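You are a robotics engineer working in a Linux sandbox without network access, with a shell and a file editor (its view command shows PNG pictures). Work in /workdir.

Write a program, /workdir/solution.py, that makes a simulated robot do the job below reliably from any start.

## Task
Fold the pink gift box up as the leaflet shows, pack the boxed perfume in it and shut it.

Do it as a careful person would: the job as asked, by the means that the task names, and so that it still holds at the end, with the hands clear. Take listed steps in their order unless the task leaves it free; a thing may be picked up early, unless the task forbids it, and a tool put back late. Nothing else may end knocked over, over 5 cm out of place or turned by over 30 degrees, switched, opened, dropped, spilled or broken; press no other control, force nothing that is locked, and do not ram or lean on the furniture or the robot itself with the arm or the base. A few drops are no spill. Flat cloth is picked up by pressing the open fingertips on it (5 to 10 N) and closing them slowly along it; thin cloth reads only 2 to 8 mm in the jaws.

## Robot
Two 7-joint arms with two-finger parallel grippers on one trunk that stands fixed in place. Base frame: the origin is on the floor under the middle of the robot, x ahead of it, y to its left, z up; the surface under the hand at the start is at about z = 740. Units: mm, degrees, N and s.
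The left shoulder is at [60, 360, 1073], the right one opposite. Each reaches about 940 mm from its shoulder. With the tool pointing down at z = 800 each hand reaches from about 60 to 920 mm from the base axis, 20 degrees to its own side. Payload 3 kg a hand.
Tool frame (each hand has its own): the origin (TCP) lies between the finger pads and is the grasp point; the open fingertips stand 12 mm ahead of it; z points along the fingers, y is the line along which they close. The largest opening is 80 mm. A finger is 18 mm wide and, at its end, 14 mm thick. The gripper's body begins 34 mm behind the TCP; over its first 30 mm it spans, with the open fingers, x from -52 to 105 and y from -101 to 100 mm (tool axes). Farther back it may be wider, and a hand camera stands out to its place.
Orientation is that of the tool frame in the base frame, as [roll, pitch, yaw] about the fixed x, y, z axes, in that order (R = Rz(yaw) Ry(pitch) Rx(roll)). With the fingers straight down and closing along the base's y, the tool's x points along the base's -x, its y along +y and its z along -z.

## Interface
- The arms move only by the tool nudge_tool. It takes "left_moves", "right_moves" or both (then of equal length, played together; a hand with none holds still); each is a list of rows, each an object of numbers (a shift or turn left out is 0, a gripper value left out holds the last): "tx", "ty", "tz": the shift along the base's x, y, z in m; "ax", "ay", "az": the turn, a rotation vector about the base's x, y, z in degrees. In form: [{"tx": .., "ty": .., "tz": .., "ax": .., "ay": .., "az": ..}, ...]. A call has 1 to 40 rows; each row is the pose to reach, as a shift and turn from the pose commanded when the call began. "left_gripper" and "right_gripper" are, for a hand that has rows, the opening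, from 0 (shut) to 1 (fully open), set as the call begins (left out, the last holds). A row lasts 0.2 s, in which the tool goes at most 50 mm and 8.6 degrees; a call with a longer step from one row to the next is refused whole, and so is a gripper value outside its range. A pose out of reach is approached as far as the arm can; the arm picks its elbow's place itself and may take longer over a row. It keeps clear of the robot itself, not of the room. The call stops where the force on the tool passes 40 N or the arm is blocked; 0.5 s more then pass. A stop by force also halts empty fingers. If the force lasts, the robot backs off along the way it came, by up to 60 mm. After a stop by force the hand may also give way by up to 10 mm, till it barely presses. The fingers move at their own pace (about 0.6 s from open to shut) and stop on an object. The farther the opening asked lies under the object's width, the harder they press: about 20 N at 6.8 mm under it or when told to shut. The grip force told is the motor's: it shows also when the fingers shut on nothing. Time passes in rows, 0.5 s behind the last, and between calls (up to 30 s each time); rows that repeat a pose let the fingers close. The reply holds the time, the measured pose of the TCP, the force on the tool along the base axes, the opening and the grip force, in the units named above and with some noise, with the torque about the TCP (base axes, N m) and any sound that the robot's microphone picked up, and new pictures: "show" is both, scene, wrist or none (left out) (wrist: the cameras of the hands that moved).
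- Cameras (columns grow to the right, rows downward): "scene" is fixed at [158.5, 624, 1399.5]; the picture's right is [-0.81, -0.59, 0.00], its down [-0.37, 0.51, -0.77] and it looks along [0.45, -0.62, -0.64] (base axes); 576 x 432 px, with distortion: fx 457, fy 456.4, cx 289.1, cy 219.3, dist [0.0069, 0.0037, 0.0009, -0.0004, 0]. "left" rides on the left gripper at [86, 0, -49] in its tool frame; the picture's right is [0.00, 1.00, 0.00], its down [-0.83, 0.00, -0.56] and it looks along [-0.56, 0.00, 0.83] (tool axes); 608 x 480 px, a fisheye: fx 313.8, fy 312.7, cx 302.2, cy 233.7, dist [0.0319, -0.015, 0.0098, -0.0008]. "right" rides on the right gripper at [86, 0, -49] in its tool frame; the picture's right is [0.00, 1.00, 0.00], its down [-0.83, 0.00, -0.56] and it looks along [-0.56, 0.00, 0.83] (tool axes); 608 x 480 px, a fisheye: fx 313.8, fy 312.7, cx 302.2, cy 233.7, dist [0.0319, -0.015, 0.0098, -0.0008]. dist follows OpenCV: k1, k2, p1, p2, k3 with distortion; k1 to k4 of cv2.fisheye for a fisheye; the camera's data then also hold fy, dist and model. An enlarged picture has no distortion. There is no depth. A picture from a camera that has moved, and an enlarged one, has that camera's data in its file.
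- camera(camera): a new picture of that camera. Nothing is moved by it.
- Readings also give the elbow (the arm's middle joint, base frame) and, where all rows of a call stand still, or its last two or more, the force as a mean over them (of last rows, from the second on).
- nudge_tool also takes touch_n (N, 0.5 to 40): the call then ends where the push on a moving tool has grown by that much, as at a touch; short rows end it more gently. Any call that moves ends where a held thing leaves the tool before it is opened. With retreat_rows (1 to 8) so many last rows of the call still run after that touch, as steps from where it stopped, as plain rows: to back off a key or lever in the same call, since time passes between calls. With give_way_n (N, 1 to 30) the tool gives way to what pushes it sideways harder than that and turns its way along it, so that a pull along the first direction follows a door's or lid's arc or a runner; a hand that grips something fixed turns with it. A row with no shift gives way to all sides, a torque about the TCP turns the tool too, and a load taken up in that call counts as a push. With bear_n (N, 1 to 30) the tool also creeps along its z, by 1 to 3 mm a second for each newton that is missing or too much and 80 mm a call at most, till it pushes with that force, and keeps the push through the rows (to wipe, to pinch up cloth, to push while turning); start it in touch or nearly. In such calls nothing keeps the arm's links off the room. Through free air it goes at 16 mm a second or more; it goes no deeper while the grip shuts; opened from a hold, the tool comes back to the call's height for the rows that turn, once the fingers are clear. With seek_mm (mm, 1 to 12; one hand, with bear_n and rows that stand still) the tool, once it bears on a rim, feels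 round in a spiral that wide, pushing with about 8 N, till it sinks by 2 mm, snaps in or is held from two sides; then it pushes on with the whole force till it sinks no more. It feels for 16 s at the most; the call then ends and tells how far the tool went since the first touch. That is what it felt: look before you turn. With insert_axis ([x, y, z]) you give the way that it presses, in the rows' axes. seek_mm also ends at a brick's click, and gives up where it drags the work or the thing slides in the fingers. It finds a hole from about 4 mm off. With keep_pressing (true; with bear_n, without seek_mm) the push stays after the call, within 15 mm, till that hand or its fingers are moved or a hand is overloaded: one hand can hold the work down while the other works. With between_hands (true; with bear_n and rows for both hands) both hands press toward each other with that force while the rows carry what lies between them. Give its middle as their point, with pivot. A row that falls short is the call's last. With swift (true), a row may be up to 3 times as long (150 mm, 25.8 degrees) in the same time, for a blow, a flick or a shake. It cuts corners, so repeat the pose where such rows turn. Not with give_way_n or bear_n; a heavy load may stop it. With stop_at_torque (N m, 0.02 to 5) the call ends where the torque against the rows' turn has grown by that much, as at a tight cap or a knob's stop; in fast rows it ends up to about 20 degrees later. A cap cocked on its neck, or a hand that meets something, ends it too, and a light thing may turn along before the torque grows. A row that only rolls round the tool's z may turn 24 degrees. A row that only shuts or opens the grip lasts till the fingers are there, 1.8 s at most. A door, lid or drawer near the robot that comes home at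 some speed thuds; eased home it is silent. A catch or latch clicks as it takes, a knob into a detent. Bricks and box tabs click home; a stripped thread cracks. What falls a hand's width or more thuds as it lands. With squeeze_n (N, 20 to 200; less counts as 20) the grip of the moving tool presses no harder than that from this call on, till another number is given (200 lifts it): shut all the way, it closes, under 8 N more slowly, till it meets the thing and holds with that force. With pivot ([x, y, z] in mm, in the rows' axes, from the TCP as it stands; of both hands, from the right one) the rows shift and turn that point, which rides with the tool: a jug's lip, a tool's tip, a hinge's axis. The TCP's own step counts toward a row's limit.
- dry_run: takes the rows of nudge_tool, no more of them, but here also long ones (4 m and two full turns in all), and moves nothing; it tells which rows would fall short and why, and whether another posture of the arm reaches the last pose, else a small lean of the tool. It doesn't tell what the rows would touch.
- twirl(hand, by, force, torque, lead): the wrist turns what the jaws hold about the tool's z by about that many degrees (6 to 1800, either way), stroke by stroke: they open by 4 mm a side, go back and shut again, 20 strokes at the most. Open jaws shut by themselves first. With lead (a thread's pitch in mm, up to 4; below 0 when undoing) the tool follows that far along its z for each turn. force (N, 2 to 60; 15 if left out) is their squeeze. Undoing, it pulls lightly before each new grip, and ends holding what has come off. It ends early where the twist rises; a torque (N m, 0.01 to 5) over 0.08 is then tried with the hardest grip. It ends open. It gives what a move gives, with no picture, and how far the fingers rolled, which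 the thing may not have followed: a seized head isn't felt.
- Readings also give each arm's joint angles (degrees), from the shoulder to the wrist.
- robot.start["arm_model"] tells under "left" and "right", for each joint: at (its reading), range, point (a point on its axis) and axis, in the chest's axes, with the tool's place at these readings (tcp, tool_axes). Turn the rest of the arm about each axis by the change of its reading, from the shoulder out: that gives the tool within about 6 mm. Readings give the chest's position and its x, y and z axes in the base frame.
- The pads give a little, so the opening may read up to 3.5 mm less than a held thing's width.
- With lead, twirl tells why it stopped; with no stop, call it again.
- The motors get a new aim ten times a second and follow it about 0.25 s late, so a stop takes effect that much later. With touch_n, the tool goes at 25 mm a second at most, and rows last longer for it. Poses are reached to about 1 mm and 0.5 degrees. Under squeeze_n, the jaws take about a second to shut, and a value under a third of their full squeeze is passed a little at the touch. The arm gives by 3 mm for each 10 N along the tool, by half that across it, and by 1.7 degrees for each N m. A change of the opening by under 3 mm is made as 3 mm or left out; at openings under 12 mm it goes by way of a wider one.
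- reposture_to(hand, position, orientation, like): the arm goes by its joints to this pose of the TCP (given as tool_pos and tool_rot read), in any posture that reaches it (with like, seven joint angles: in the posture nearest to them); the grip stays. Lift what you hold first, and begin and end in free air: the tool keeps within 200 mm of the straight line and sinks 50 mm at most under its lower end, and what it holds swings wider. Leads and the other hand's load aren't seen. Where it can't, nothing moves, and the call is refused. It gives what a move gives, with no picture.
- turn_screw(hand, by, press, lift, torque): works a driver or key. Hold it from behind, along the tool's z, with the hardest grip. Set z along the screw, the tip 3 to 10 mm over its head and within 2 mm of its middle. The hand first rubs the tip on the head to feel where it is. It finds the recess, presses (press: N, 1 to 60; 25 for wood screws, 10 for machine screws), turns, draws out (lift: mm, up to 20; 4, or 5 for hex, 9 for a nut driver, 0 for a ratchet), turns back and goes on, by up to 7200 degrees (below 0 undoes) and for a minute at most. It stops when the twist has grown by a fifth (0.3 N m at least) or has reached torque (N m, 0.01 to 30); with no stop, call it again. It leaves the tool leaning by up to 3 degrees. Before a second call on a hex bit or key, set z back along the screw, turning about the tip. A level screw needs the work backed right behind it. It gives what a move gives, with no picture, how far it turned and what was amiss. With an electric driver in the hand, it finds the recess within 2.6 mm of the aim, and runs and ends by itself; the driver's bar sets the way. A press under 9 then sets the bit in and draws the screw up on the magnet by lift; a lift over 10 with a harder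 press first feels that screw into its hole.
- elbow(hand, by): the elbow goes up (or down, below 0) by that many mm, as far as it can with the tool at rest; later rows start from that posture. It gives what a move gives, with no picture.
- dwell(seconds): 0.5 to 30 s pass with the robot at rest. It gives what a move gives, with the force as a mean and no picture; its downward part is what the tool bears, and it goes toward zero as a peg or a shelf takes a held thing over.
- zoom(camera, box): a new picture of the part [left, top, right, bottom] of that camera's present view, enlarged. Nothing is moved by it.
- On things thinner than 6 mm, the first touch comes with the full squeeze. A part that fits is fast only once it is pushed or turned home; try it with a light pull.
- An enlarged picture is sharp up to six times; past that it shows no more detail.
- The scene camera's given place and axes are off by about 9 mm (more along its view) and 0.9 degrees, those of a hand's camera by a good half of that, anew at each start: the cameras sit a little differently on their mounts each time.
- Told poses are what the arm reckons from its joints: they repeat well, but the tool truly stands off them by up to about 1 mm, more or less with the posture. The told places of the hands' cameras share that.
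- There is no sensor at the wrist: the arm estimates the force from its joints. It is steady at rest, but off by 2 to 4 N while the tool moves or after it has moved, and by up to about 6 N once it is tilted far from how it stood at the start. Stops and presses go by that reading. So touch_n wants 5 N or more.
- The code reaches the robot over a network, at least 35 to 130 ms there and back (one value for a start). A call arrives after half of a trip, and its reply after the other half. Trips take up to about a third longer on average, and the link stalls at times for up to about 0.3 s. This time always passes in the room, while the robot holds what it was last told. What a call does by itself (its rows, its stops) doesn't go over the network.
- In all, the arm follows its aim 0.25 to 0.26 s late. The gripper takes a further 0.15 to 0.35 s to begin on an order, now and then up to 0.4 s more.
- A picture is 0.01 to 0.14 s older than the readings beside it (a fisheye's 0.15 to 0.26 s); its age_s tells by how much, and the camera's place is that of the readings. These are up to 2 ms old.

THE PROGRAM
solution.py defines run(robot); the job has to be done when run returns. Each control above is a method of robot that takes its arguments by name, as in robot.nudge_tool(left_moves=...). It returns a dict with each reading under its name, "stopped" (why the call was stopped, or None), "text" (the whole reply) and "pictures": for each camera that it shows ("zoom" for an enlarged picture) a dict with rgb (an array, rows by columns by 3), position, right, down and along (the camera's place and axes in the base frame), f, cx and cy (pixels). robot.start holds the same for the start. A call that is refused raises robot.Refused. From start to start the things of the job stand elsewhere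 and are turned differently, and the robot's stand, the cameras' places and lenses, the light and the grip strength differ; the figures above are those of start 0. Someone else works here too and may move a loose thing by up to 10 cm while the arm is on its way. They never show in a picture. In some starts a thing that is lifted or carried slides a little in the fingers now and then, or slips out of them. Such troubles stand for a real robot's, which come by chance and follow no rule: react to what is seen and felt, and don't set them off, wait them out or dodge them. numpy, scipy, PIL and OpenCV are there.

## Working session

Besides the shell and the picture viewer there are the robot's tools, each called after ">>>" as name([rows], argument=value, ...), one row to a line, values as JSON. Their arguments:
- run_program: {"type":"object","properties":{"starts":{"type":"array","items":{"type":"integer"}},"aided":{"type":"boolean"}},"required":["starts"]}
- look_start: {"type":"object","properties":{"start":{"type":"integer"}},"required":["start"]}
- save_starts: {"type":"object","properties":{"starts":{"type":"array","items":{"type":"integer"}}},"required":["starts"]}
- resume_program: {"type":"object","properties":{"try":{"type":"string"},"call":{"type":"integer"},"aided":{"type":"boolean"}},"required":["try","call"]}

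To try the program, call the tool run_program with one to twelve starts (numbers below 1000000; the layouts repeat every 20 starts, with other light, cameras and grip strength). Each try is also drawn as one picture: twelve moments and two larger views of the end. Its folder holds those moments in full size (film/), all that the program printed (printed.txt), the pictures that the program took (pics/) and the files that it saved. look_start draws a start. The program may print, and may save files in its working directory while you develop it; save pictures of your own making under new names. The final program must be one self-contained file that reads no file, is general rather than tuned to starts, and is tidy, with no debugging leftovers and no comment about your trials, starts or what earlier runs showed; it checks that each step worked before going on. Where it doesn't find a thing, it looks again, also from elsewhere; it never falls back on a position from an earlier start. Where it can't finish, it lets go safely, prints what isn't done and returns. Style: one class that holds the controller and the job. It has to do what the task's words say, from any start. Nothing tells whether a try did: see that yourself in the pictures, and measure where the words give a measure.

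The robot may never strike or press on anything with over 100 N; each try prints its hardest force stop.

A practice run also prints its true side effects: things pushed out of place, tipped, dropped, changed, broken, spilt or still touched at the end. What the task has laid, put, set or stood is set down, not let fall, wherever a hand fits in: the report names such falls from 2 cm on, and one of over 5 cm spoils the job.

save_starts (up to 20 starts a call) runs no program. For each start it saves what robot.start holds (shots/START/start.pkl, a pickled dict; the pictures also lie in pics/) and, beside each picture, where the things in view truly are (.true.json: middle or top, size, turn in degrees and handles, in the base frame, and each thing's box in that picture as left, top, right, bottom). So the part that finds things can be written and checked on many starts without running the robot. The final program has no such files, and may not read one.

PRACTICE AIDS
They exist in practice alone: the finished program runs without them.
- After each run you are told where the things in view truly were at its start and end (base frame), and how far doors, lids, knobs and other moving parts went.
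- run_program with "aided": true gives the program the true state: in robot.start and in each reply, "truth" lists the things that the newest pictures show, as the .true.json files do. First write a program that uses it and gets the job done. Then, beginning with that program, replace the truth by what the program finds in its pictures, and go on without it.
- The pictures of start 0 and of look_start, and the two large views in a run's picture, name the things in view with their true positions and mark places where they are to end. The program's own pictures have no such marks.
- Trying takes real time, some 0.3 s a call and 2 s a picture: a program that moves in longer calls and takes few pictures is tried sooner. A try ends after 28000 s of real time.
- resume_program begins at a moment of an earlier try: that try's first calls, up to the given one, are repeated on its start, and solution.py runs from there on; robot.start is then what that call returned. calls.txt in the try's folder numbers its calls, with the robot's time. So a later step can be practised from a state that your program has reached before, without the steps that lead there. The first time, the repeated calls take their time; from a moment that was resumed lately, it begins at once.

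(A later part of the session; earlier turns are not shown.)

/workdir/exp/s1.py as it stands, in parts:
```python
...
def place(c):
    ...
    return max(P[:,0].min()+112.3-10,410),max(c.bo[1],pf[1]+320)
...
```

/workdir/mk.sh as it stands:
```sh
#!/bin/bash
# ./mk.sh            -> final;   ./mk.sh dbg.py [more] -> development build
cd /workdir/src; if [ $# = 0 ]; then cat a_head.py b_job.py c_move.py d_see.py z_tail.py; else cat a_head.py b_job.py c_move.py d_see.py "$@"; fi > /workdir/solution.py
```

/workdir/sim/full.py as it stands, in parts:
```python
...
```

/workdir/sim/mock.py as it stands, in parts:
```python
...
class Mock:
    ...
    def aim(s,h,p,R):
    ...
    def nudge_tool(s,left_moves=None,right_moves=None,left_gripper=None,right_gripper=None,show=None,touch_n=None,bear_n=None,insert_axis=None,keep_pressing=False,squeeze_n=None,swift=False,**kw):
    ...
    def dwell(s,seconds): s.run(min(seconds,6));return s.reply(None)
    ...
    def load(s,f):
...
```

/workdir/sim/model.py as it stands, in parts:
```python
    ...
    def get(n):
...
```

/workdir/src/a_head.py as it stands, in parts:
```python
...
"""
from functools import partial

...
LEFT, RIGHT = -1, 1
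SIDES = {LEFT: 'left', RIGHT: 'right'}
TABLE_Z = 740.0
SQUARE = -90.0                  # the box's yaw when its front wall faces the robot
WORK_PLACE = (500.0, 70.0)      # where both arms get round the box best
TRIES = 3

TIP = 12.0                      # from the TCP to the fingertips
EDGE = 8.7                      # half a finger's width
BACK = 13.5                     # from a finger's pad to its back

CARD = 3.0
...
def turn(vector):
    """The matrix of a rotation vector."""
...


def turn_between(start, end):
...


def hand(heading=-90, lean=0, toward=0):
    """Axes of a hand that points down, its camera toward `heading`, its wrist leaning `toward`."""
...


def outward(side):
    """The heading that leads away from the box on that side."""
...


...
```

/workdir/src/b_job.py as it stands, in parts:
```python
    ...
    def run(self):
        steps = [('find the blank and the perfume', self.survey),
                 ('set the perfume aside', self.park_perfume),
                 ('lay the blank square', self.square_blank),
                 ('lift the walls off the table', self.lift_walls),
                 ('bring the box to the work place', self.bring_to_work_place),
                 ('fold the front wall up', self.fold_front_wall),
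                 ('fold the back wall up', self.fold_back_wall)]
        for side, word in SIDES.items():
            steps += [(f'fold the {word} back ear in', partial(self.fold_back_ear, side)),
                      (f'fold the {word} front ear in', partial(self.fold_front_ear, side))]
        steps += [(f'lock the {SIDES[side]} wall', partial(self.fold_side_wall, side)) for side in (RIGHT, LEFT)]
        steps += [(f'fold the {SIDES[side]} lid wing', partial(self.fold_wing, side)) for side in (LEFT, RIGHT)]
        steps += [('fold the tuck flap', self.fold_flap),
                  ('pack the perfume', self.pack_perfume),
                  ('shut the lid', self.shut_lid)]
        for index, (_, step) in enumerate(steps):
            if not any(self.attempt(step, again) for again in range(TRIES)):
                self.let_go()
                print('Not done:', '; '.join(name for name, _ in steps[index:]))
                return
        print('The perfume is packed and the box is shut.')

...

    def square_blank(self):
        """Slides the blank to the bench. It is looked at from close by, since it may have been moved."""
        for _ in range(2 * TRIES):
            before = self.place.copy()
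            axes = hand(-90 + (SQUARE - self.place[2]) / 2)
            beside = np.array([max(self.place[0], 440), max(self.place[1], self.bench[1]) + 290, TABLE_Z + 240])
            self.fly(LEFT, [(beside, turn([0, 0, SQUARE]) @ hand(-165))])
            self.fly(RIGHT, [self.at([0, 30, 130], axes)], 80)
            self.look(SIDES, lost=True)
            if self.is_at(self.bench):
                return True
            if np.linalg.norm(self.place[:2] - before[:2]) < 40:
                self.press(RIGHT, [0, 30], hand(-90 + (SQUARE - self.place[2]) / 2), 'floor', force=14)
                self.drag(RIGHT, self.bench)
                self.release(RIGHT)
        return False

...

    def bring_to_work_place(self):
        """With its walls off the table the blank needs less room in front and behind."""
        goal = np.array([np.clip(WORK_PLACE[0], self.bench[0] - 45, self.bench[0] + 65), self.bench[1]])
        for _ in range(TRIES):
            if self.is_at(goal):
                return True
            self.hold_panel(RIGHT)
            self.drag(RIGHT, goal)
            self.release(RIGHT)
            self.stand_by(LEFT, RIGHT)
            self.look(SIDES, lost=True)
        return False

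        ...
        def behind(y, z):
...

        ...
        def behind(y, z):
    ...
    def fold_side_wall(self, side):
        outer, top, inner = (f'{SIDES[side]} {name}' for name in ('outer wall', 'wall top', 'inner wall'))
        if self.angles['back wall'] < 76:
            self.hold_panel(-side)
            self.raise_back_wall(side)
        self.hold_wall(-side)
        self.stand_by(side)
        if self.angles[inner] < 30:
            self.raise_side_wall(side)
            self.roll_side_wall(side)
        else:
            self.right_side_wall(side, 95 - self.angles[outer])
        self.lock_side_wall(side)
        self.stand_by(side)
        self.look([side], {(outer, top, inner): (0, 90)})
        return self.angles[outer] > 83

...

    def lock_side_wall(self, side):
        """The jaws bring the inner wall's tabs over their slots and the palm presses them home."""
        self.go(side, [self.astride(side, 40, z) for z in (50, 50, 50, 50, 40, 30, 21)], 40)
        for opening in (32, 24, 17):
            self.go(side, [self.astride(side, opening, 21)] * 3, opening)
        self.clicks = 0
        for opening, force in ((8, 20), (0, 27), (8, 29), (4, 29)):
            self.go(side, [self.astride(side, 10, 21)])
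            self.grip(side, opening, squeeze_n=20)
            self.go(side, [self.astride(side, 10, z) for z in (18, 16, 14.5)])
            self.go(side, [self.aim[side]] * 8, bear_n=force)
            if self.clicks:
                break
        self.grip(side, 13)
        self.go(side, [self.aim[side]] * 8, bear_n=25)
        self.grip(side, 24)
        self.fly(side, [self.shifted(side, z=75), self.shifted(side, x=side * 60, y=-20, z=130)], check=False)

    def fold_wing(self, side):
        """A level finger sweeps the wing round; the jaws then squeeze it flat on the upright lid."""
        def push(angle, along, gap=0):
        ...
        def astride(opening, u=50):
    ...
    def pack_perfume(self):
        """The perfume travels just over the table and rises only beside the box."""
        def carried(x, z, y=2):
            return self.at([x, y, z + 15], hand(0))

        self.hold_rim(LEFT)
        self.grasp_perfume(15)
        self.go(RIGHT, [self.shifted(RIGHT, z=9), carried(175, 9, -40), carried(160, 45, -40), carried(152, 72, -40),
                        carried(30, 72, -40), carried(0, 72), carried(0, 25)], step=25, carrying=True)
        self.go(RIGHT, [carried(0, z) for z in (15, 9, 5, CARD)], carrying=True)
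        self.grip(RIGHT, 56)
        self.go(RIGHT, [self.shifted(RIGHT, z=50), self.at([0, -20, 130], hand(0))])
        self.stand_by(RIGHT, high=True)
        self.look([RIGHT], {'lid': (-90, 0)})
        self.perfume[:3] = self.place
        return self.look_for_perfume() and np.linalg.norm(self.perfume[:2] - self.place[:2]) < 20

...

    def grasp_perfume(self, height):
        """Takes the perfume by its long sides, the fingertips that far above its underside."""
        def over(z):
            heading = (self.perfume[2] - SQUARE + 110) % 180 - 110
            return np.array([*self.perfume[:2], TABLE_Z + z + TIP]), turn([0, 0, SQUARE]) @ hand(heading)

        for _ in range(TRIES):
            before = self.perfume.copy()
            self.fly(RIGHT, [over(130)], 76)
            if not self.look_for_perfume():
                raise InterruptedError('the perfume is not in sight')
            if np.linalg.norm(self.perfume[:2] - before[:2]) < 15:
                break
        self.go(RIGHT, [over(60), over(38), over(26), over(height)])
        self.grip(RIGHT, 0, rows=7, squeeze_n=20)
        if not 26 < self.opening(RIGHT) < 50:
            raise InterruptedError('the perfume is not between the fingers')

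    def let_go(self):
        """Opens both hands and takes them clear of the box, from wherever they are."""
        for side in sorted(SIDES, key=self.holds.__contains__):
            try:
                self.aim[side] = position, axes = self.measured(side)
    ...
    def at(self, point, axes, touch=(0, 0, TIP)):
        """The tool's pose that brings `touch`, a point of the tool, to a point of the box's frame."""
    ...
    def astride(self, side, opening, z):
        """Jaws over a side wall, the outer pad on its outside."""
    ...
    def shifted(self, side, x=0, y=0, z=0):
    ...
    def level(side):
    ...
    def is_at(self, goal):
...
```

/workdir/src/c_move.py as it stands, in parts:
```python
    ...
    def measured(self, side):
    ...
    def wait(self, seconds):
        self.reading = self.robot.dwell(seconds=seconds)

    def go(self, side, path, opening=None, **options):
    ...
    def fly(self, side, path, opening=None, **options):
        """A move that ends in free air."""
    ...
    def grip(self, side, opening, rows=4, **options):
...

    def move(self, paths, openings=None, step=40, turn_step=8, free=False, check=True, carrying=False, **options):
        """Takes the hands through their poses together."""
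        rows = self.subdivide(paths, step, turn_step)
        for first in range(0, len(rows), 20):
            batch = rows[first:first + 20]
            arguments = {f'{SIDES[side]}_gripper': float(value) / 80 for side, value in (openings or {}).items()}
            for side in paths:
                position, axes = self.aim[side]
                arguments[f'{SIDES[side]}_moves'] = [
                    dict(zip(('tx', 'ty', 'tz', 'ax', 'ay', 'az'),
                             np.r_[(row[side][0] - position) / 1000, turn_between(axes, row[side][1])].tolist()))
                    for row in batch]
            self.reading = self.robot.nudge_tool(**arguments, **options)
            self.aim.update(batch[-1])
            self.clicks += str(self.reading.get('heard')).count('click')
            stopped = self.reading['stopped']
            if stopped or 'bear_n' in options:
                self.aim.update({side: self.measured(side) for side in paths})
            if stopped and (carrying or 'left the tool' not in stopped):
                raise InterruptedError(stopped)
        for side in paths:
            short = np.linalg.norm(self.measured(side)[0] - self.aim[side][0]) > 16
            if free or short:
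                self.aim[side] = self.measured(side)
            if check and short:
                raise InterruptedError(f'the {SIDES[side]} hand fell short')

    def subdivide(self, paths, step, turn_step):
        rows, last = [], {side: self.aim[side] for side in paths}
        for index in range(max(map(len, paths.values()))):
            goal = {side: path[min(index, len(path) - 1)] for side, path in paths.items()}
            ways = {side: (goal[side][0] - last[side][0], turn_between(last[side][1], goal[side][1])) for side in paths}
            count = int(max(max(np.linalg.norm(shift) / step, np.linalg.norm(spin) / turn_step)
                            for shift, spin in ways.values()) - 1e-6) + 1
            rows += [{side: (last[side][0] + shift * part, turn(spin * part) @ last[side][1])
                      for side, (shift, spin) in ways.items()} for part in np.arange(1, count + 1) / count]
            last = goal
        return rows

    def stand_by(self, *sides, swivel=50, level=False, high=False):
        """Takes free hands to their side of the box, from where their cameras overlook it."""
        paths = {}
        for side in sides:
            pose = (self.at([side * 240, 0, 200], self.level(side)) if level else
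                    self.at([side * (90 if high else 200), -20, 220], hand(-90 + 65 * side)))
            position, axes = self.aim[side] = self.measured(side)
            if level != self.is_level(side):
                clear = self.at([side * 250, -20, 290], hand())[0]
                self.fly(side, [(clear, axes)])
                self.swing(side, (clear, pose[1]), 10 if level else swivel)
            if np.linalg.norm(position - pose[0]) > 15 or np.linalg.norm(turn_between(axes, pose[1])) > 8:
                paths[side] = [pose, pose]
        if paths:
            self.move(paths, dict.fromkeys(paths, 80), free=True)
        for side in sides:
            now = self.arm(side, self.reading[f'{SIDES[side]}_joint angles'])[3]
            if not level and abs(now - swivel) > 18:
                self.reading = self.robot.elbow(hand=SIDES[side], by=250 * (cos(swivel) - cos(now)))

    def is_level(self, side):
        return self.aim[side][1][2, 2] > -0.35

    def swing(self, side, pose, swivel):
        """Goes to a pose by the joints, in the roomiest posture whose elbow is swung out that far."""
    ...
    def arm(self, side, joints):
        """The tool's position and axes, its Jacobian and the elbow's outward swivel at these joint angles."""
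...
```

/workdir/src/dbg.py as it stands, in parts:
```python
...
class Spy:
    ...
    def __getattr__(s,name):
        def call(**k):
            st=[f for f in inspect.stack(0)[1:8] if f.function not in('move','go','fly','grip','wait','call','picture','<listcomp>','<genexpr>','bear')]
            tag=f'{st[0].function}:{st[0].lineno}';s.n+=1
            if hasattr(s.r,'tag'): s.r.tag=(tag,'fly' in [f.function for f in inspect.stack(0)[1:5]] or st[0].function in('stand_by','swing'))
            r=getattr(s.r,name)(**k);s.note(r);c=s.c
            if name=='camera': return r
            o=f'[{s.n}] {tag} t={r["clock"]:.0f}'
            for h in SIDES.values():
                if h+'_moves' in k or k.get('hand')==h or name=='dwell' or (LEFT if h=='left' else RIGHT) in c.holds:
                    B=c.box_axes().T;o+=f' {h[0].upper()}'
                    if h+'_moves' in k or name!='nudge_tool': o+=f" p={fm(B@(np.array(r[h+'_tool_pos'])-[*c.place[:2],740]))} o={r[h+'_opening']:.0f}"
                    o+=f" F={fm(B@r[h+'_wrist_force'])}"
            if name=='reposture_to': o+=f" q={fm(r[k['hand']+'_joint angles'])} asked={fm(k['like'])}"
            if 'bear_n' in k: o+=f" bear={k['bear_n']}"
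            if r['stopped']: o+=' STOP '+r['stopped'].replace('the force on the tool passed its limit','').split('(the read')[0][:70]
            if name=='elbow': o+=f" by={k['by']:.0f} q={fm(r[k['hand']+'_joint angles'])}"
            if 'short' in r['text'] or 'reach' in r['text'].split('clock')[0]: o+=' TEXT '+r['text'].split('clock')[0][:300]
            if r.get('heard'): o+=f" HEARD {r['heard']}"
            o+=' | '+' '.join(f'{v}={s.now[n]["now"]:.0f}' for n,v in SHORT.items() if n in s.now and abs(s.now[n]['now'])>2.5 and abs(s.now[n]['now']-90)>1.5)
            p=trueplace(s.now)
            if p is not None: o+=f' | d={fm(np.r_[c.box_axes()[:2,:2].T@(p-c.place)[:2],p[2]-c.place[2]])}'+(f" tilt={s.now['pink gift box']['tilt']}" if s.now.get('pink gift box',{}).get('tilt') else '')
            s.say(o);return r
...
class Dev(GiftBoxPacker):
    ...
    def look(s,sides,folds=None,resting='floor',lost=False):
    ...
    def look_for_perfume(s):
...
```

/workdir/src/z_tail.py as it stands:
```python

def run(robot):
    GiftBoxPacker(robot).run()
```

```bash
cd /workdir && sed -n '/## fold_flap/,$p' runs/041_start1/log.txt | cut -c1-210
```

```text
## fold_flap 0
[257] stand_by:762 t=470 L F=3,0,20 R p=249,-19,302 o=80 F=2,0,-2 | lt=95 rt=88 li=85 ri=92 lw=95 rw=94 | d=0,1,0
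[258] swing:786 t=474 L p=-91,-8,72 o=58 F=3,1,18 R p=249,-21,302 o=80 F=0,-1,-0 q=-88,33,118,138,-33,64,-15 asked=-90,31,119,138,-31,62,-16 | lt=95 rt=88 li=85 ri=92 lw=95 rw=94 | d=0,1,0
[259] stand_by:767 t=475 L F=3,1,23 R p=200,-20,233 o=80 F=-1,1,-1 | lt=95 rt=88 li=85 ri=92 lw=95 rw=94 | d=-0,1,0
[260] fold_flap:443 t=476 L F=3,1,20 R p=200,20,282 o=80 F=0,-0,-0 | lt=95 rt=88 li=85 ri=92 lw=95 rw=94 | d=-0,1,0 tilt=1
[261] fold_flap:446 t=479 L F=3,0,21 R p=-0,50,206 o=40 F=0,-1,0 | lt=95 rt=88 li=85 ri=92 lw=95 rw=94 | d=-1,1,0
[262] fold_flap:447 t=480 L F=3,1,20 R p=-1,49,206 o=3 F=1,0,1 | lt=95 rt=88 li=85 ri=92 lw=95 rw=94 | d=-1,1,0
[263] fold_flap:448 t=484 L F=3,2,20 R p=0,137,89 o=3 F=1,3,2 | LID=-92 TUCK=126 lt=95 rt=88 li=85 lw=94 rw=94 | d=-0,0,-0
[264] fold_flap:449 t=489 L p=-91,-8,72 o=58 F=3,1,20 R p=0,136,88 o=3 F=2,3,2 | LID=-93 TUCK=127 lt=95 rt=88 li=85 lw=94 rw=94 | d=-0,-0,-0
[265] fold_flap:450 t=490 L F=3,1,20 R p=0,125,153 o=3 F=1,-0,-0 | LID=-59 TUCK=83 lt=95 rt=88 li=85 lw=94 rw=94 | d=-1,-0,0
[266] fold_flap:451 t=492 L F=3,-0,20 R p=0,124,153 o=36 F=0,0,-0 | LID=-55 TUCK=74 lt=95 rt=88 li=85 lw=94 rw=94 | d=-1,0,0
[267] fold_flap:452 t=493 L F=2,1,20 R p=0,110,227 o=36 F=-0,-0,-1 | LID=-55 TUCK=74 lt=95 rt=88 li=85 ri=92 lw=94 rw=94 | d=-1,0,0
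[268] stand_by:767 t=495 L F=3,1,19 R p=199,-21,233 o=80 F=-0,-1,0 | LID=-55 TUCK=74 lt=95 rt=88 li=85 ri=92 lw=94 | d=-1,0,0
[269] stand_by:771 t=497 L p=-91,-9,72 o=58 F=3,1,20 R p=199,-20,233 o=80 F=-0,-0,-1 by=-84 q=-57,-43,83,136,50,62,-70 | LID=-55 TUCK=74 lt=95 rt=88 li=85 ri=92 lw=94 | d=-1,0,0
   q l -58,57,56,137,56,40,25 sw=47 r -57,-43,83,136,50,62,-70 sw=-45 place 493,76,-90
## pack_perfume 0
[271] grasp_perfume:603 t=499 L F=2,-1,21 R p=370,46,141 o=76 F=0,-1,0 | LID=-55 TUCK=74 lt=95 rt=87 li=85 ri=92 lw=94 | d=0,1,0
[273] grasp_perfume:608 t=501 L F=2,2,2 R p=369,47,43 o=76 F=-1,-1,4 STOP stopped in row 5 (right hand):  at 60 N  | LID=-55 TUCK=74 lt=95 rt=87 li=85 ri=92 lw=94 | d=-1,1,0
[274] let_go:621 t=503 L F=1,1,3 R p=369,47,43 o=80 F=-0,-1,0 | LID=-55 TUCK=74 lt=95 rt=87 li=85 ri=92 lw=94 | d=-1,1,0
[275] let_go:623 t=506 L F=1,1,3 R p=369,49,270 o=80 F=0,-0,-1 | LID=-55 TUCK=74 lt=95 rt=87 li=85 ri=92 lw=94 | d=-1,1,0
[276] stand_by:767 t=508 L F=1,0,3 R p=202,-20,231 o=80 F=0,-1,-1 | LID=-55 TUCK=74 lt=95 rt=87 li=85 ri=92 lw=94 | d=-1,1,0
[277] stand_by:771 t=509 L p=-91,-8,72 o=58 F=1,-0,3 R p=201,-20,231 o=80 F=0,-1,-1 by=-5 q=-58,-47,83,136,53,65,-73 | LID=-55 TUCK=74 lt=95 rt=87 li=85 ri=92 lw=94 | d=-1,1,0
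[278] release:590 t=510 L p=-161,-8,131 o=58 F=2,-0,-1 | LID=-55 TUCK=74 lt=95 rt=87 li=85 lw=94 rw=94 | d=-1,1,0
[279] stand_by:767 t=512 L p=-252,1,202 o=80 F=2,0,-2 | TUCK=74 lt=95 rt=87 li=85 ri=92 lw=94 rw=94 | d=-1,1,0
   q l -84,33,64,137,47,68,39 sw=29 r -58,-47,83,136,53,65,-73 sw=-48 place 493,76,-90
## FAILED
## pack_perfume 1
[280] stand_by:771 t=512 R p=201,-20,232 o=80 F=-0,-0,0 by=-5 q=-58,-47,83,136,53,65,-73 | TUCK=74 lt=95 rt=87 li=85 ri=92 lw=94 rw=94 | d=-1,1,0
[283] hold_rim:573 t=514 L p=-94,-9,80 o=58 F=2,0,-1 | LID=-55 TUCK=74 lt=95 rt=87 li=85 ri=92 lw=94 | d=-0,0,-0
[284] hold_rim:575 t=516 L p=-93,-8,72 o=58 F=3,1,7 | LID=-55 TUCK=74 lt=95 rt=87 li=85 ri=92 lw=94 | d=-0,0,-0
[285] hold_rim:576 t=517 L p=-92,-7,72 o=58 F=4,1,19 bear=20 | LID=-55 TUCK=73 lt=95 rt=87 li=85 ri=92 lw=94 | d=-0,0,0 tilt=1
[286] stand_by:771 t=518 L p=-92,-7,72 o=58 F=4,1,19 R p=202,-22,232 o=80 F=1,-1,-1 by=-5 q=-58,-47,83,136,53,65,-73 | LID=-55 TUCK=73 lt=95 rt=87 li=85 ri=92 lw=94 | d=-0,0,0 tilt=1
[288] grasp_perfume:603 t=520 L F=4,1,19 R p=371,43,141 o=76 F=0,-1,0 | LID=-55 TUCK=73 lt=95 rt=87 li=85 ri=92 lw=94 | d=0,0,0 tilt=1
[290] grasp_perfume:603 t=521 L F=4,1,20 R p=342,-7,142 o=76 F=1,-0,-0 | LID=-55 TUCK=73 lt=95 rt=87 li=85 ri=92 lw=94 | d=0,0,0 tilt=1
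[292] grasp_perfume:608 t=523 L F=4,0,19 R p=342,-6,27 o=76 F=0,-0,-0 | LID=-55 TUCK=73 lt=95 rt=87 li=85 ri=92 lw=94 | d=-0,-0,-0 tilt=1
[293] grasp_perfume:609 t=526 L F=4,0,19 R p=342,-6,28 o=45 F=-0,-1,3 | LID=-55 TUCK=73 lt=95 rt=87 li=85 ri=92 lw=94 | d=-0,-0,-0 tilt=1
[294] pack_perfume:465 t=531 L F=4,1,21 R p=-0,2,99 o=45 F=-1,-1,-1 | LID=-55 lt=95 rt=87 li=85 ri=92 lw=94 rw=94 | d=-0,-0,-0 tilt=1
[295] pack_perfume:465 t=532 L F=4,1,21 R p=-1,3,53 o=45 F=-0,-1,-1 | LID=-59 lt=95 rt=87 li=85 ri=92 | d=-0,-0,-0 tilt=1
[296] pack_perfume:467 t=534 L F=5,1,20 R p=0,3,31 o=45 F=-0,2,1 | LID=-83 lt=95 rt=87 li=85 ri=92 | d=-0,-0,-0
[297] pack_perfume:468 t=535 L F=5,2,20 R p=-1,2,31 o=55 F=-1,-3,1 | B=88 LID=-80 lt=95 rt=87 li=85 ri=92 | d=-1,0,0
[298] pack_perfume:469 t=538 L F=5,1,20 R p=-1,-19,142 o=56 F=1,0,-0 | LID=-55 lt=95 rt=87 li=85 ri=92 lw=94 rw=94 | d=-1,-0,-0
[299] stand_by:767 t=539 L F=5,2,19 R p=90,-20,231 o=80 F=0,-2,-1 | LID=-55 lt=95 rt=87 li=85 ri=92 lw=94 rw=94 | d=-1,0,-0
[300] stand_by:771 t=540 L p=-91,-7,72 o=58 F=3,1,20 R p=90,-20,232 o=80 F=1,-1,-0 by=-31 q=-61,-48,92,123,53,67,-60 | LID=-55 lt=95 rt=87 li=85 ri=92 lw=94 rw=94 | d=-1,-0,-0
   q l -58,57,55,137,56,40,25 sw=47 r -61,-48,92,123,53,67,-60 sw=-49 place 494,78,-90
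## shut_lid 0
[303] raise_lid:493 t=543 L F=4,1,20 R p=0,167,116 o=40 F=-0,0,-0 | LID=-55 TUCK=73 lt=95 rt=87 li=85 ri=92 lw=94 rw=94 | d=0,0,0
[304] raise_lid:494 t=547 L F=4,1,19 R p=-0,1,135 o=40 F=-0,1,4 | LID=45 TUCK=73 lt=95 rt=87 li=84 ri=92 lw=109 rw=94 | d=0,0,0
[305] raise_lid:495 t=549 L p=-91,-8,72 o=58 F=4,1,20 R p=-1,2,134 o=40 F=1,1,2 | LID=45 TUCK=73 lt=95 rt=87 li=84 ri=92 lw=106 rw=94 | d=0,0,0
[306] raise_lid:496 t=551 L F=4,0,21 R p=-1,74,234 o=40 F=1,-0,-1 | LID=7 TUCK=73 lt=95 rt=87 li=84 ri=92 lw=94 rw=94 | d=0,0,0
[307] stand_by:767 t=553 L F=4,1,20 R p=200,-20,232 o=80 F=0,-1,-0 | LID=7 TUCK=73 lt=95 rt=87 li=84 ri=92 lw=94 rw=94 | d=0,0,0
[308] stand_by:771 t=554 L p=-91,-8,72 o=58 F=4,0,20 R p=200,-20,232 o=80 F=-1,-0,-0 by=-14 q=-58,-47,83,135,54,66,-73 | LID=7 TUCK=73 lt=95 rt=87 li=84 ri=92 lw=94 rw=94 | d=0,0,0
[310] tuck_lid:507 t=556 L F=4,0,20 R p=0,23,159 o=80 F=1,-1,0 | LID=7 TUCK=73 lt=95 rt=87 li=84 ri=92 lw=94 rw=94 | d=0,0,0
[311] tuck_lid:508 t=558 L F=4,-0,19 R p=1,-57,128 o=80 F=1,3,1 | LID=51 TUCK=73 lt=95 rt=87 li=84 lw=104 rw=94 | d=0,-1,-1
[312] tuck_lid:509 t=560 L F=4,-0,19 R p=0,-40,128 o=50 F=-0,-0,-0 | LID=49 TUCK=73 lt=95 rt=87 li=84 lw=99 rw=94 | d=0,-1,-1
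[313] tuck_lid:510 t=561 L F=4,-1,20 R p=-0,-28,111 o=47 F=0,-2,4 | LID=49 TUCK=103 lt=95 rt=87 li=84 ri=92 lw=98 rw=94 | d=0,-1,-1
[314] tuck_lid:511 t=564 L F=4,-0,19 R p=-0,-33,83 o=39 F=-1,-1,2 | LID=69 TUCK=119 lt=95 rt=87 li=84 lw=95 rw=94 | d=0,-1,-1
[315] tuck_lid:512 t=567 L F=4,-0,20 R p=0,-9,89 o=41 F=-0,-2,1 | LID=76 TUCK=100 lt=95 rt=87 li=84 ri=92 lw=104 rw=94 | d=0,-1,-1
[316] tuck_lid:514 t=568 L F=5,3,22 R p=0,-13,77 o=41 F=-0,0,1 | LID=87 TUCK=92 lt=95 rt=87 li=84 ri=92 lw=100 rw=94 | d=0,-1,-1
[317] tuck_lid:515 t=571 L F=4,1,19 R p=1,-14,71 o=40 F=2,-5,15 bear=15 | TUCK=88 lt=95 rt=87 li=84 ri=92 lw=94 rw=94 | d=0,-1,-1
[318] tuck_lid:516 t=572 L F=3,1,20 R p=1,-14,185 o=41 F=0,-1,0 | TUCK=88 lt=95 rt=87 li=84 ri=92 lw=94 rw=94 | d=0,-1,-1
[319] release:590 t=573 L p=-162,-8,126 o=58 F=2,-1,-1 | TUCK=88 lt=95 rt=87 li=84 ri=92 lw=94 rw=94 | d=0,-1,-1
[320] stand_by:767 t=575 L p=-252,1,203 o=80 F=2,-0,-1 | TUCK=88 lt=95 rt=87 li=84 ri=92 lw=94 rw=94 | d=0,-1,-1
[321] stand_by:767 t=577 R p=200,-20,231 o=80 F=-0,-0,-1 | lt=95 rt=87 li=84 ri=92 lw=94 rw=94 | d=0,-1,-1
[322] stand_by:771 t=578 R p=200,-20,231 o=80 F=-0,1,-0 by=-10 q=-59,-48,83,135,54,66,-73 | lt=95 rt=87 li=84 ri=92 lw=94 rw=94 | d=0,-1,-1
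[323] shut_lid:483 t=580 L p=-252,1,203 o=80 F=2,-0,0 R p=200,-20,231 o=80 F=-0,1,-0 | lt=95 rt=87 li=84 ri=92 lw=94 rw=94 | d=0,-1,-1
   q l -83,32,63,137,48,70,38 sw=28 r -59,-48,83,135,54,66,-73 sw=-50 place 493,78,-91
```

```bash
cd /workdir && python - <<'EOF'
import re
p='src/b_job.py';s=open(p).read()
def sub(name,new):
    global s
    m=re.search(r'    def %s\(.*?(?=\n    (?:def |@|# ---))'%name,s,re.S);assert m,name
    s=s[:m.start()]+new.rstrip('\n')+'\n'+s[m.end():]
sub('square_blank','''    def square_blank(self):
        """Slides the blank to the bench by its lid and a side wall. It slips, so this takes a few strokes."""
        def strain(spots):
            return max(abs(np.linalg.norm(self.at([*spot, 0], hand())[0][:2] - self.shoulder(side)) - EASY_REACH)
                       for side, spot in spots.items())

        for _ in range(2 * TRIES):
            spots = min(({side: (side * 45, 170), -side: (-side * 155, 0)} for side in SIDES), key=strain)
            if self.slide(spots, self.bench):
                return True
        return False
''')
sub('bring_to_work_place','''    def bring_to_work_place(self):
        """With its walls off the table the blank needs less room in front and behind."""
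        goal = np.array([np.clip(WORK_PLACE[0], self.bench[0] - 45, self.bench[0] + 65), self.bench[1]])
        return any(self.slide({side: (side * 175, 0) for side in SIDES}, goal) for _ in range(2 * TRIES))
''')
sub('drag','''    def slide(self, spots, goal):
        """Tells whether the box lies square at the goal; if not, a fingertip of each hand draws it that way."""
        def poses(*heights):
            return {side: [(self.at([*spot, z], hand())[0], turn([0, 0, SQUARE]) @ hand(outward(side))) for z in heights]
                    for side, spot in spots.items()}

        start = self.place.copy()
        self.move(poses(170, 170), dict.fromkeys(SIDES, 0), free=True)
        self.look(SIDES, lost=True)
        if self.is_at(goal):
            return True
        if np.linalg.norm(self.place[:2] - start[:2]) < 70:
            self.move(poses(45, 20, 10, 5, 2, 0, -0.5))
            paths = {side: [] for side in SIDES}
            for self.place in np.linspace(self.place, self.place + 1.12 * ([*goal, SQUARE] - self.place), 5)[1:]:
                paths = {side: paths[side] + path for side, path in poses(-0.5).items()}
            self.move(paths, step=7)
            self.move(poses(6, 15, 40))
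            self.place = np.array([*goal, SQUARE])
        return False
''')
sub('lock_side_wall','''    def lock_side_wall(self, side):
        """The jaws bring the inner wall's tabs over their slots and the palm presses them home."""
        def press(opening, force):
            self.go(side, [self.astride(side, 10, 21)] * 2)
            self.grip(side, opening, squeeze_n=20)
            self.go(side, [self.astride(side, 10, z) for z in (18, 16, 14.5)])
            self.go(side, [self.aim[side]] * 10, bear_n=force)
            self.wait(0.5)

        self.go(side, [self.astride(side, 40, z) for z in (50, 50, 50, 50, 40, 30, 21)], 40)
        for opening in (32, 24, 17):
            self.go(side, [self.astride(side, opening, 21)] * 3, opening)
        self.clicks = 0
        for opening, force in ((11, 24), (10, 24), (9, 26), (8, 28), (10, 30), (9, 30), (8, 30)):
            if not self.clicks:
                press(opening, force)
        press(13, 25)
        self.go(side, [self.astride(side, 10, 21)] * 3, 24)
        self.fly(side, [self.shifted(side, z=75), self.shifted(side, x=side * 60, y=-20, z=130)], check=False)
''')
sub('grasp_perfume','''    def grasp_perfume(self, height):
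        """Takes the perfume by its long sides, the fingertips that far above its underside."""
        def over(z):
            heading = (self.perfume[2] - SQUARE + 110) % 180 - 110
            return np.array([*self.perfume[:2], TABLE_Z + z + TIP]), turn([0, 0, SQUARE]) @ hand(heading)

        z = 130
        for _ in range(2 * TRIES):
            before = self.perfume.copy()
            self.fly(RIGHT, [over(z)] * 2, 76)
            if not self.look_for_perfume():
                raise InterruptedError('the perfume is not in sight')
            if np.linalg.norm(self.perfume[:2] - before[:2]) < (30 if z > 60 else 6):
                if z == 60:
                    break
                z = 60
        self.go(RIGHT, [over(45), over(height)], step=5, touch_n=10)
        self.grip(RIGHT, 0, rows=7, squeeze_n=20)
        if not 26 < self.opening(RIGHT) < 50:
            raise InterruptedError('the perfume is not between the fingers')
        self.look_for_perfume()
''')
s=s.replace('''carried(30, 72, -40), carried(0, 72), carried(0, 25)], step=25, carrying=True)
        self.go(RIGHT, [carried(0, z) for z in (15, 9, 5, CARD)], carrying=True)''','''carried(30, 72, -40), carried(0, 72)], step=25, carrying=True)
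        self.look_for_perfume()
        self.go(RIGHT, [carried(0, CARD)], step=5, touch_n=12, carrying=True)''')
open(p,'w').write(s)

p='src/c_move.py';s=open(p).read()
sub('move','''    def move(self, paths, openings=None, step=40, turn_step=8, free=False, check=True, carrying=False, **options):
        """Takes the hands through their poses together."""
        rows = self.subdivide(paths, step, turn_step)
        while rows:
            batch, rows = rows[:BATCH], rows[BATCH:]
            stopped = self.send(batch, openings or {}, options)
            if stopped and (carrying or 'left the tool' not in stopped):
                raise InterruptedError(stopped)
            if stopped:
                # Card that springs off a finger is reported as a lost load; the path goes on from there.
                rest = batch[min(int(re.search(r'\\d+', stopped).group()), len(batch) - 1):] + rows
                rows = self.subdivide({side: [row[side] for row in rest] for side in paths}, step, turn_step)
        for side in paths:
            short = np.linalg.norm(self.measured(side)[0] - self.aim[side][0]) > 16
            if free or short:
                self.aim[side] = self.measured(side)
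            if check and short:
                raise InterruptedError(f'the {SIDES[side]} hand fell short')

    def send(self, rows, openings, options):
        """Plays rows of poses in one call and returns why it was stopped, if it was."""
        arguments = {f'{SIDES[side]}_gripper': float(opening) / 80 for side, opening in openings.items()}
        for side in rows[0]:
            position, axes = self.aim[side]
            arguments[f'{SIDES[side]}_moves'] = [
                dict(zip(('tx', 'ty', 'tz', 'ax', 'ay', 'az'),
                         np.r_[(row[side][0] - position) / 1000, turn_between(axes, row[side][1])].tolist()))
                for row in rows]
        self.note(self.robot.nudge_tool(**arguments, **options))
        self.aim.update(rows[-1])
        if self.reading['stopped'] or 'bear_n' in options:
            for side in rows[0]:
                position, axes = self.measured(side)
                push = np.array(self.reading[f'{SIDES[side]}_wrist_force'])
                self.aim[side] = position - GIVE * (push + push @ axes[:, 2] * axes[:, 2]) / 2, axes
        return self.reading['stopped']

    def note(self, reading):
        self.reading = reading
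        self.clicks += str(reading.get('heard')).count('click')
''')
s=s.replace("self.reading = self.robot.dwell(seconds=seconds)","self.note(self.robot.dwell(seconds=seconds))")
sub('stand_by','''    def stand_by(self, *sides, swivel=50, level=False, high=False):
        """Takes free hands to their side of the box, from where their cameras overlook it."""
        def pose(side):
            return (self.at([side * 240, 0, 200], self.level(side)) if level else
                    self.at([side * (90 if high else 200), -20, 220], hand(-90 + 65 * side)))

        def is_there(side):
            position, axes = self.aim[side] = self.measured(side)
            return np.linalg.norm(position - pose(side)[0]) < 15 and np.linalg.norm(turn_between(axes, pose(side)[1])) < 8

        paths = {side: [pose(side)] * 2 for side in sides if not is_there(side) and level == self.is_level(side)}
        if paths:
            self.move(paths, dict.fromkeys(paths, 80), free=True)
        for side in sides:
            now = self.arm(side, self.reading[f'{SIDES[side]}_joint angles'])[3]
            if level != self.is_level(side) or not level and abs(now - swivel) > 20:
                clear = self.at([side * 250, -20, 290], hand())[0]
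                self.fly(side, [(clear, self.aim[side][1])])
                self.swing(side, (clear, pose(side)[1]), 25 if level else swivel)
                self.fly(side, [pose(side)] * 2, 80)

    def shoulder(self, side):
        return np.add(self.robot.start['chest position'], self.robot.start['arm_model'][SIDES[side]]['point'][1])[:2]
''')
open(p,'w').write(s)
p='src/a_head.py';s=open(p).read()
s=s.replace("from functools import partial","import re\nfrom functools import partial")
s=s.replace("TRIES = 3\n\n","TRIES = 3\n\nBATCH = 20                      # rows in one call\nGIVE = 0.3                      # how far the arm yields along the tool, in mm for each N\nEASY_REACH = 540.0              # from the shoulder to a hand that points down\n")
open(p,'w').write(s)
p='src/dbg.py';s=open(p).read()
s=s.replace("'move','go','fly'","'move','send','go','fly'").replace("o={r[h+'_opening']:.0f}","o={r[h+'_opening']:.1f}").replace(".split('(the read')[0][:70]",".split('(the read')[0][:170]")
open(p,'w').write(s)
EOF
cat sim/go.py; sed -n 1,400p sim/mock.py | grep -n "def \|touch_n\|bear_n" | cut -c1-200; python - <<'EOF'
import pickle
d=pickle.load(open('/workdir/shots/0/start.pkl','rb'));print(d['arm_model']['left']['point'],d['chest position'])
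R=pickle.load(open('/workdir/runs/041_start1/looks.pkl','rb'))
for r in R:
    if r['kind']!='look': print(r['step'],r['truth'].get('boxed perfume'))
EOF
```

```text
import sys,time;sys.path.insert(0,'/workdir/sim')
from mock import *
def code(*files):
    g={};exec(compile(''.join(open('/workdir/'+f).read() for f in files),'sol','exec'),g);return g
7:def vs(V): return ' '.join(f'{v:.6f}' for v in (A(V)/1000).ravel())
8:def build(P,perf):
10:    def geom(V,attr):
14:    def body(n):
39:def wxyz(R): q=Rot.from_matrix(R).as_quat();return np.r_[q[3],q[:3]]
42:    def __init__(s,start=0,pose=None,ang=None,**par):
57:    def lock(s,side):
60:    def aim(s,h,p,R):
62:    def pose(s,h): b=s.d.body(h);return b.xpos*1000,b.xmat.reshape(3,3).copy()
63:    def contacts(s,lim=3):
68:    def force(s,h):
72:    def cforce(s,h):
79:    def run(s,t):
90:    def watch(s):
97:    def clear(s,hs):
107:    def arms(s):
121:    def nudge_tool(s,left_moves=None,right_moves=None,left_gripper=None,right_gripper=None,show=None,touch_n=None,bear_n=None,insert_axis=None,keep_pressing=False,squeeze_n=None,swift=False,**kw):
135:        def creep(h,ax,fn,dt): return ax*np.clip((fn+s.force(h)@ax)*2.0,-16,16)*dt
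136:        def tick(dt):
139:        for i in range(n+(2 if bear_n else 0)):
141:            k=10 if not touch_n else max(10,int(max(np.linalg.norm(path[h][i1][0]-path[h][i0][0]) for h in rows)/25/0.02))
145:                    if bear_n: off[h]+=creep(h,A(insert_axis,float)/np.linalg.norm(insert_axis) if insert_axis is not None else a[1][:,2],bear_n,0.02)
152:                        elif touch_n and h in rows and np.linalg.norm(f-f0[h])>touch_n: stop=f'stopped in row {i+1} ({h} hand): the force on the tool changed by as much as was asked'
160:            for h in rows: s.keep[h]=(A(insert_axis,float)/np.linalg.norm(insert_axis) if insert_axis is not None else s.cmd[h][1][:,2],bear_n)
164:    def angles(s): return dict(zip(s.names,np.degrees(s.d.qpos[s.qi])))
165:    def state(s):
167:    def snap(s,tag): s.frames.append((tag,s.state()))
168:    def reply(s,stop):
182:    def reposture_to(s,hand,position,orientation,like):
187:    def elbow(s,hand,by):
194:    def dwell(s,seconds): s.run(min(seconds,6));return s.reply(None)
195:    def camera(s,camera): return s.reply(None)
196:    def zoom(s,camera,box): return s.reply(None)
197:    def save(s,f): pickle.dump(({k:getattr(s,k) for k in('cmd','g','gcur','keep','q','peak','rest')},s.d.qpos.copy(),s.m.qpos_spring.copy(),s.d.time),open(f,'wb'))
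198:    def load(s,f):
202:def draw(st,arm,az=-60,el=25,dist=800,size=(480,400),f=900,at=(0,0,50),arms=True):
211:def sheet(frames,arm,out,views=({},),cols=4,**kw):
[[60.0, 360.0, 0.0], [60.0, 360.0, 0.0], [-16.5, 368.2, 306.5], [62.1, 353.1, 326.5], [384.4, 297.3, 109.1], [384.4, 297.3, 109.1], [471.1, 282.8, 2.1]] [-0.2, 0.0, 1073.0]
survey {'name': 'boxed perfume', 'centre': [526.0, -37.0, 756.0], 'size': [105.0, 45.0, 32.0], 'yaw': -68.0, 'tilt': 0, 'foot_top_z': [740.0, 772.0]}
park_perfume {'name': 'boxed perfume', 'centre': [526.0, -37.0, 756.0], 'size': [105.0, 45.0, 32.0], 'yaw': -68.0, 'tilt': 0, 'foot_top_z': [740.0, 772.0]}
park_perfume {'name': 'boxed perfume', 'centre': [536.0, -294.0, 756.0], 'size': [105.0, 45.0, 32.0], 'yaw': -90.0, 'tilt': 0, 'foot_top_z': [740.0, 772.0]}
pack_perfume {'name': 'boxed perfume', 'centre': [536.0, -294.0, 756.0], 'size': [105.0, 45.0, 32.0], 'yaw': -90.0, 'tilt': 0, 'foot_top_z': [740.0, 772.0]}
pack_perfume {'name': 'boxed perfume', 'centre': [488.0, -265.0, 756.0], 'size': [105.0, 45.0, 32.0], 'yaw': -88.0, 'tilt': 0, 'foot_top_z': [740.0, 772.0]}
pack_perfume {'name': 'boxed perfume', 'centre': [488.0, -265.0, 756.0], 'size': [105.0, 45.0, 32.0], 'yaw': -88.0, 'tilt': 0, 'foot_top_z': [740.0, 772.0]}
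pack_perfume {'name': 'boxed perfume', 'centre': [498.0, 78.0, 759.0], 'size': [105.0, 45.0, 32.0], 'yaw': -90.0, 'tilt': 0, 'foot_top_z': [743.0, 775.0]}
```

```bash
cd /workdir && (timeout 400 python sim/full.py 12 fold_front & timeout 400 python sim/full.py 7 fold_front; wait); cut -c1-200 /tmp/mock12/log.txt | sed -n 8,60p; grep "##\|  q" /tmp/mock7/log.txt
```

```text
    !! 45 release:597 {'touch tuck flap / left body': '', 'near right pad/front wall': 0, 'near right tip/front wall': 0}
    !! 51 release:597 {'near right pad/base': 0, 'near right tip/base': 0, 'near right tip/right outer wall': 4}
    !! 51 release:597 {'near right pad/front wall': 0, 'near right tip/front wall': 0}
    !! 57 release:597 {'near right pad/base': 1, 'near right tip/base': 1, 'near right tip/right outer wall': 4}
## park_perfume 0
[12] grasp_perfume:608 t=17 R p=292,-213,142 o=76.0 F=0,0,0 |  | d=0,0,0
[14] grasp_perfume:608 t=18 R p=292,-213,72 o=76.0 F=0,0,0 |  | d=0,0,0
[16] grasp_perfume:615 t=21 R p=292,-213,18 o=76.0 F=0,0,0 |  | d=0,0,0
[17] grasp_perfume:616 t=23 R p=292,-213,18 o=45.0 F=-0,-0,0 |  | d=0,0,0
[19] park_perfume:150 t=25 R p=375,-293,27 o=45.0 F=0,-0,-1 |  | d=0,0,0
[20] park_perfume:151 t=26 R p=375,-293,18 o=45.0 F=0,0,0 |  | d=0,0,0
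[21] park_perfume:152 t=28 R p=375,-293,18 o=70.0 F=0,0,0 |  | d=0,0,0
[22] park_perfume:153 t=29 R p=375,-293,148 o=70.0 F=0,0,0 |  | d=0,0,0
   q l -89,55,90,146,-69,61,36 sw=55 r -72,56,81,131,-68,63,-39 sw=56 place 472,172,-41
## square_blank 0
[24] slide:530 t=32 L p=-45,170,182 o=-0.0 F=0,0,0 R p=155,-0,182 o=0.0 F=0,0,0 |  | d=-0,0,-0
[27] slide:535 t=35 L p=-45,170,15 o=-0.0 F=-0,0,12 R p=155,0,15 o=-0.0 F=-0,0,12 |  | d=-0,0,0
[28] slide:539 t=39 L p=-179,155,15 o=-0.1 F=-3,-2,12 R p=76,98,15 o=-0.2 F=-4,4,12 |  | d=-55,31,34
[29] slide:539 t=44 L p=-46,170,15 o=-0.1 F=-3,-2,12 R p=154,1,15 o=-0.4 F=-3,5,12 |  | d=11,3,12
[30] slide:540 t=45 L p=-45,170,52 o=-0.0 F=0,0,0 R p=155,-0,52 o=-0.0 F=0,0,0 |  | d=11,3,12
[31] slide:530 t=46 L p=-45,170,182 o=-0.0 F=0,0,0 R p=155,-0,182 o=0.0 F=0,0,0 |  | d=24,-5,6
[34] slide:535 t=49 L p=-45,170,15 o=-0.0 F=-0,0,12 R p=155,0,15 o=0.0 F=0,0,12 |  | d=0,0,0
[35] slide:539 t=51 L p=-45,169,15 o=-0.3 F=2,-4,12 R p=156,1,15 o=-0.1 F=5,3,12 |  | d=5,-1,2
[36] slide:540 t=52 L p=-45,170,52 o=-0.0 F=0,0,0 R p=155,0,52 o=-0.0 F=0,0,0 |  | d=4,-1,2
[37] slide:530 t=54 L p=-45,170,182 o=0.0 F=0,0,0 R p=155,0,182 o=0.0 F=0,0,0 |  | d=2,-1,1
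   q l -46,69,86,115,-72,78,-23 sw=70 r -55,46,92,142,-58,58,-12 sw=47 place 414,68,-89
## lift_walls 0
[40] tip_blank_up:187 t=57 L p=-170,200,142 o=30.0 F=0,0,0 R p=10,-86,82 o=80.0 F=0,0,0 |  | d=0,-0,0
[41] press:517 t=59 R p=10,-86,15 o=80.0 F=0,-0,19 |  | d=-0,-0,0
[42] press:518 t=61 R p=10,-86,15 o=80.0 F=0,-0,24 bear=24 |  | d=0,-0,0
[43] tip_blank_up:191 t=63 L p=-112,232,12 o=30.0 F=-0,-0,7 R F=0,-0,24 |  | d=0,-0,0
[44] tip_blank_up:193 t=65 L p=-94,233,12 o=29.2 F=-5,3,0 R F=2,-1,24 |  | d=2,-0,-1
[45] tip_blank_up:196 t=69 L p=-91,25,287 o=28.7 F=-8,1,0 R F=4,1,24 | F=65 B=8 LID=6 | d=6,-0,-3 tilt=65
[46] tip_blank_up:197 t=72 L p=-91,25,287 o=28.7 F=-8,1,0 R p=12,-86,15 o=80.0 F=5,2,24 | F=65 B=8 LID=6 | d=6,-0,-3 tilt=65
[47] tip_blank_up:198 t=75 L p=-128,203,138 o=30.0 F=0,0,0 R F=4,2,24 | F=16 | d=5,1,-2 tilt=17
[48] tip_blank_up:199 t=76 L p=-207,200,180 o=80.0 F=0,0,0 R F=3,2,24 | F=17 | d=5,1,-2 tilt=17
[50] lift_back_wall:212 t=79 L p=-32,241,98 o=80.0 F=0,0,0 R F=3,2,24 | F=17 | d=-0,0,0 tilt=18
[51] release:597 t=81 R p=8,-87,88 o=80.0 F=0,0,0 | F=25 | d=-1,-1,0 tilt=12
[52] press:517 t=83 R p=30,-18,17 o=80.0 F=-0,4,18 | F=26 B=13 LID=10 | d=-1,-1,0
[53] press:518 t=85 R p=30,-18,17 o=80.0 F=-0,3,21 bear=20 | F=27 B=13 LID=9 | d=-1,-1,0
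[54] lift_back_wall:215 t=88 L p=-32,30,218 o=80.0 F=0,1,-0 R F=-0,3,21 | F=27 B=94 LID=11 | d=-1,-1,0
[55] lift_back_wall:216 t=90 L p=-32,30,218 o=80.0 F=0,1,-0 R p=30,-18,17 o=80.0 F=-0,3,21 | F=27 B=94 LID=11 | d=-1,-1,0
[56] lift_back_wall:217 t=93 L p=-134,212,148 o=80.0 F=0,0,0 R F=-0,2,22 | F=24 B=37 | d=-1,-2,0
[57] release:597 t=95 R p=30,-19,91 o=80.0 F=0,0,0 | F=24 B=36 | d=-1,-1,0
[58] stand_by:787 t=98 L p=-200,-20,232 o=80.0 F=0,0,0 R p=200,-20,232 o=80.0 F=0,0,0 | F=24 B=36 | d=-1,-1,0
[59] stand_by:792 t=99 R p=250,-20,302 o=80.0 F=0,0,0 | F=24 B=36 | d=-1,-1,0
[60] swing:812 t=102 R p=250,-20,302 o=80.0 F=0,0,0 q=-90,53,124,149,-44,74,0 asked=-90,53,124,149,-44,74,0 | F=24 B=36 | d=-1,-1,0
[61] stand_by:794 t=104 R p=200,-20,232 o=80.0 F=0,0,0 | F=24 B=36 | d=-1,-1,-0
   q l -104,50,118,157,-49,63,-14 sw=46 r -78,43,112,150,-47,59,5 sw=41 place 415,64,-92
## bring_to_work_place 0
[64] slide:530 t=105 L p=-175,-0,182 o=-0.0 F=0,0,0 R p=175,-0,182 o=0.0 F=0,0,0 | F=24 B=36 | d=-0,0,-0
[67] slide:535 t=108 L p=-175,-0,15 o=-0.0 F=0,-0,12 R p=175,-0,15 o=0.0 F=-0,-0,12 | F=24 B=36 | d=-0,0,-0
[68] slide:539 t=111 L p=-175,-1,15 o=-0.4 F=1,-4,12 R p=175,-1,15 o=-0.5 F=-0,-4,12 | F=25 B=37 | d=0,-5,-0
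[69] slide:540 t=112 L p=-175,0,52 o=-0.0 F=0,0,0 R p=175,0,52 o=0.0 F=0,0,0 | F=24 B=37 | d=0,-4,-0
[70] slide:530 t=114 L p=-175,0,182 o=0.0 F=0,0,0 R p=175,0,182 o=-0.0 F=0,0,0 | F=24 B=36 | d=-0,4,-0
   q l -82,38,95,145,-51,51,-39 sw=38 r -52,38,84,135,-50,53,-24 sw=38 place 484,70,-90
## survey 0
   q l -95,56,94,153,-70,62,39 sw=56 r -27,46,74,126,-57,55,67 sw=43 place 431,168,-134
## park_perfume 0
   q l -95,56,94,153,-70,62,39 sw=56 r -86,49,89,148,-66,55,-36 sw=49 place 431,168,-134
## square_blank 0
   q l -45,63,83,115,-67,73,-25 sw=63 r -57,30,92,144,-43,47,-21 sw=30 place 414,77,-94
## lift_walls 0
   q l -103,49,115,155,-50,63,-20 sw=47 r -78,43,114,151,-46,59,13 sw=41 place 415,73,-96
## bring_to_work_place 0
   q l -82,38,95,145,-52,52,-38 sw=39 r -52,37,84,135,-49,53,-24 sw=38 place 484,70,-90
```

```bash
cd /workdir && ./mk.sh dbg.py && python -c "import ast;ast.parse(open('solution.py').read())"
```

```text
(no output)
```

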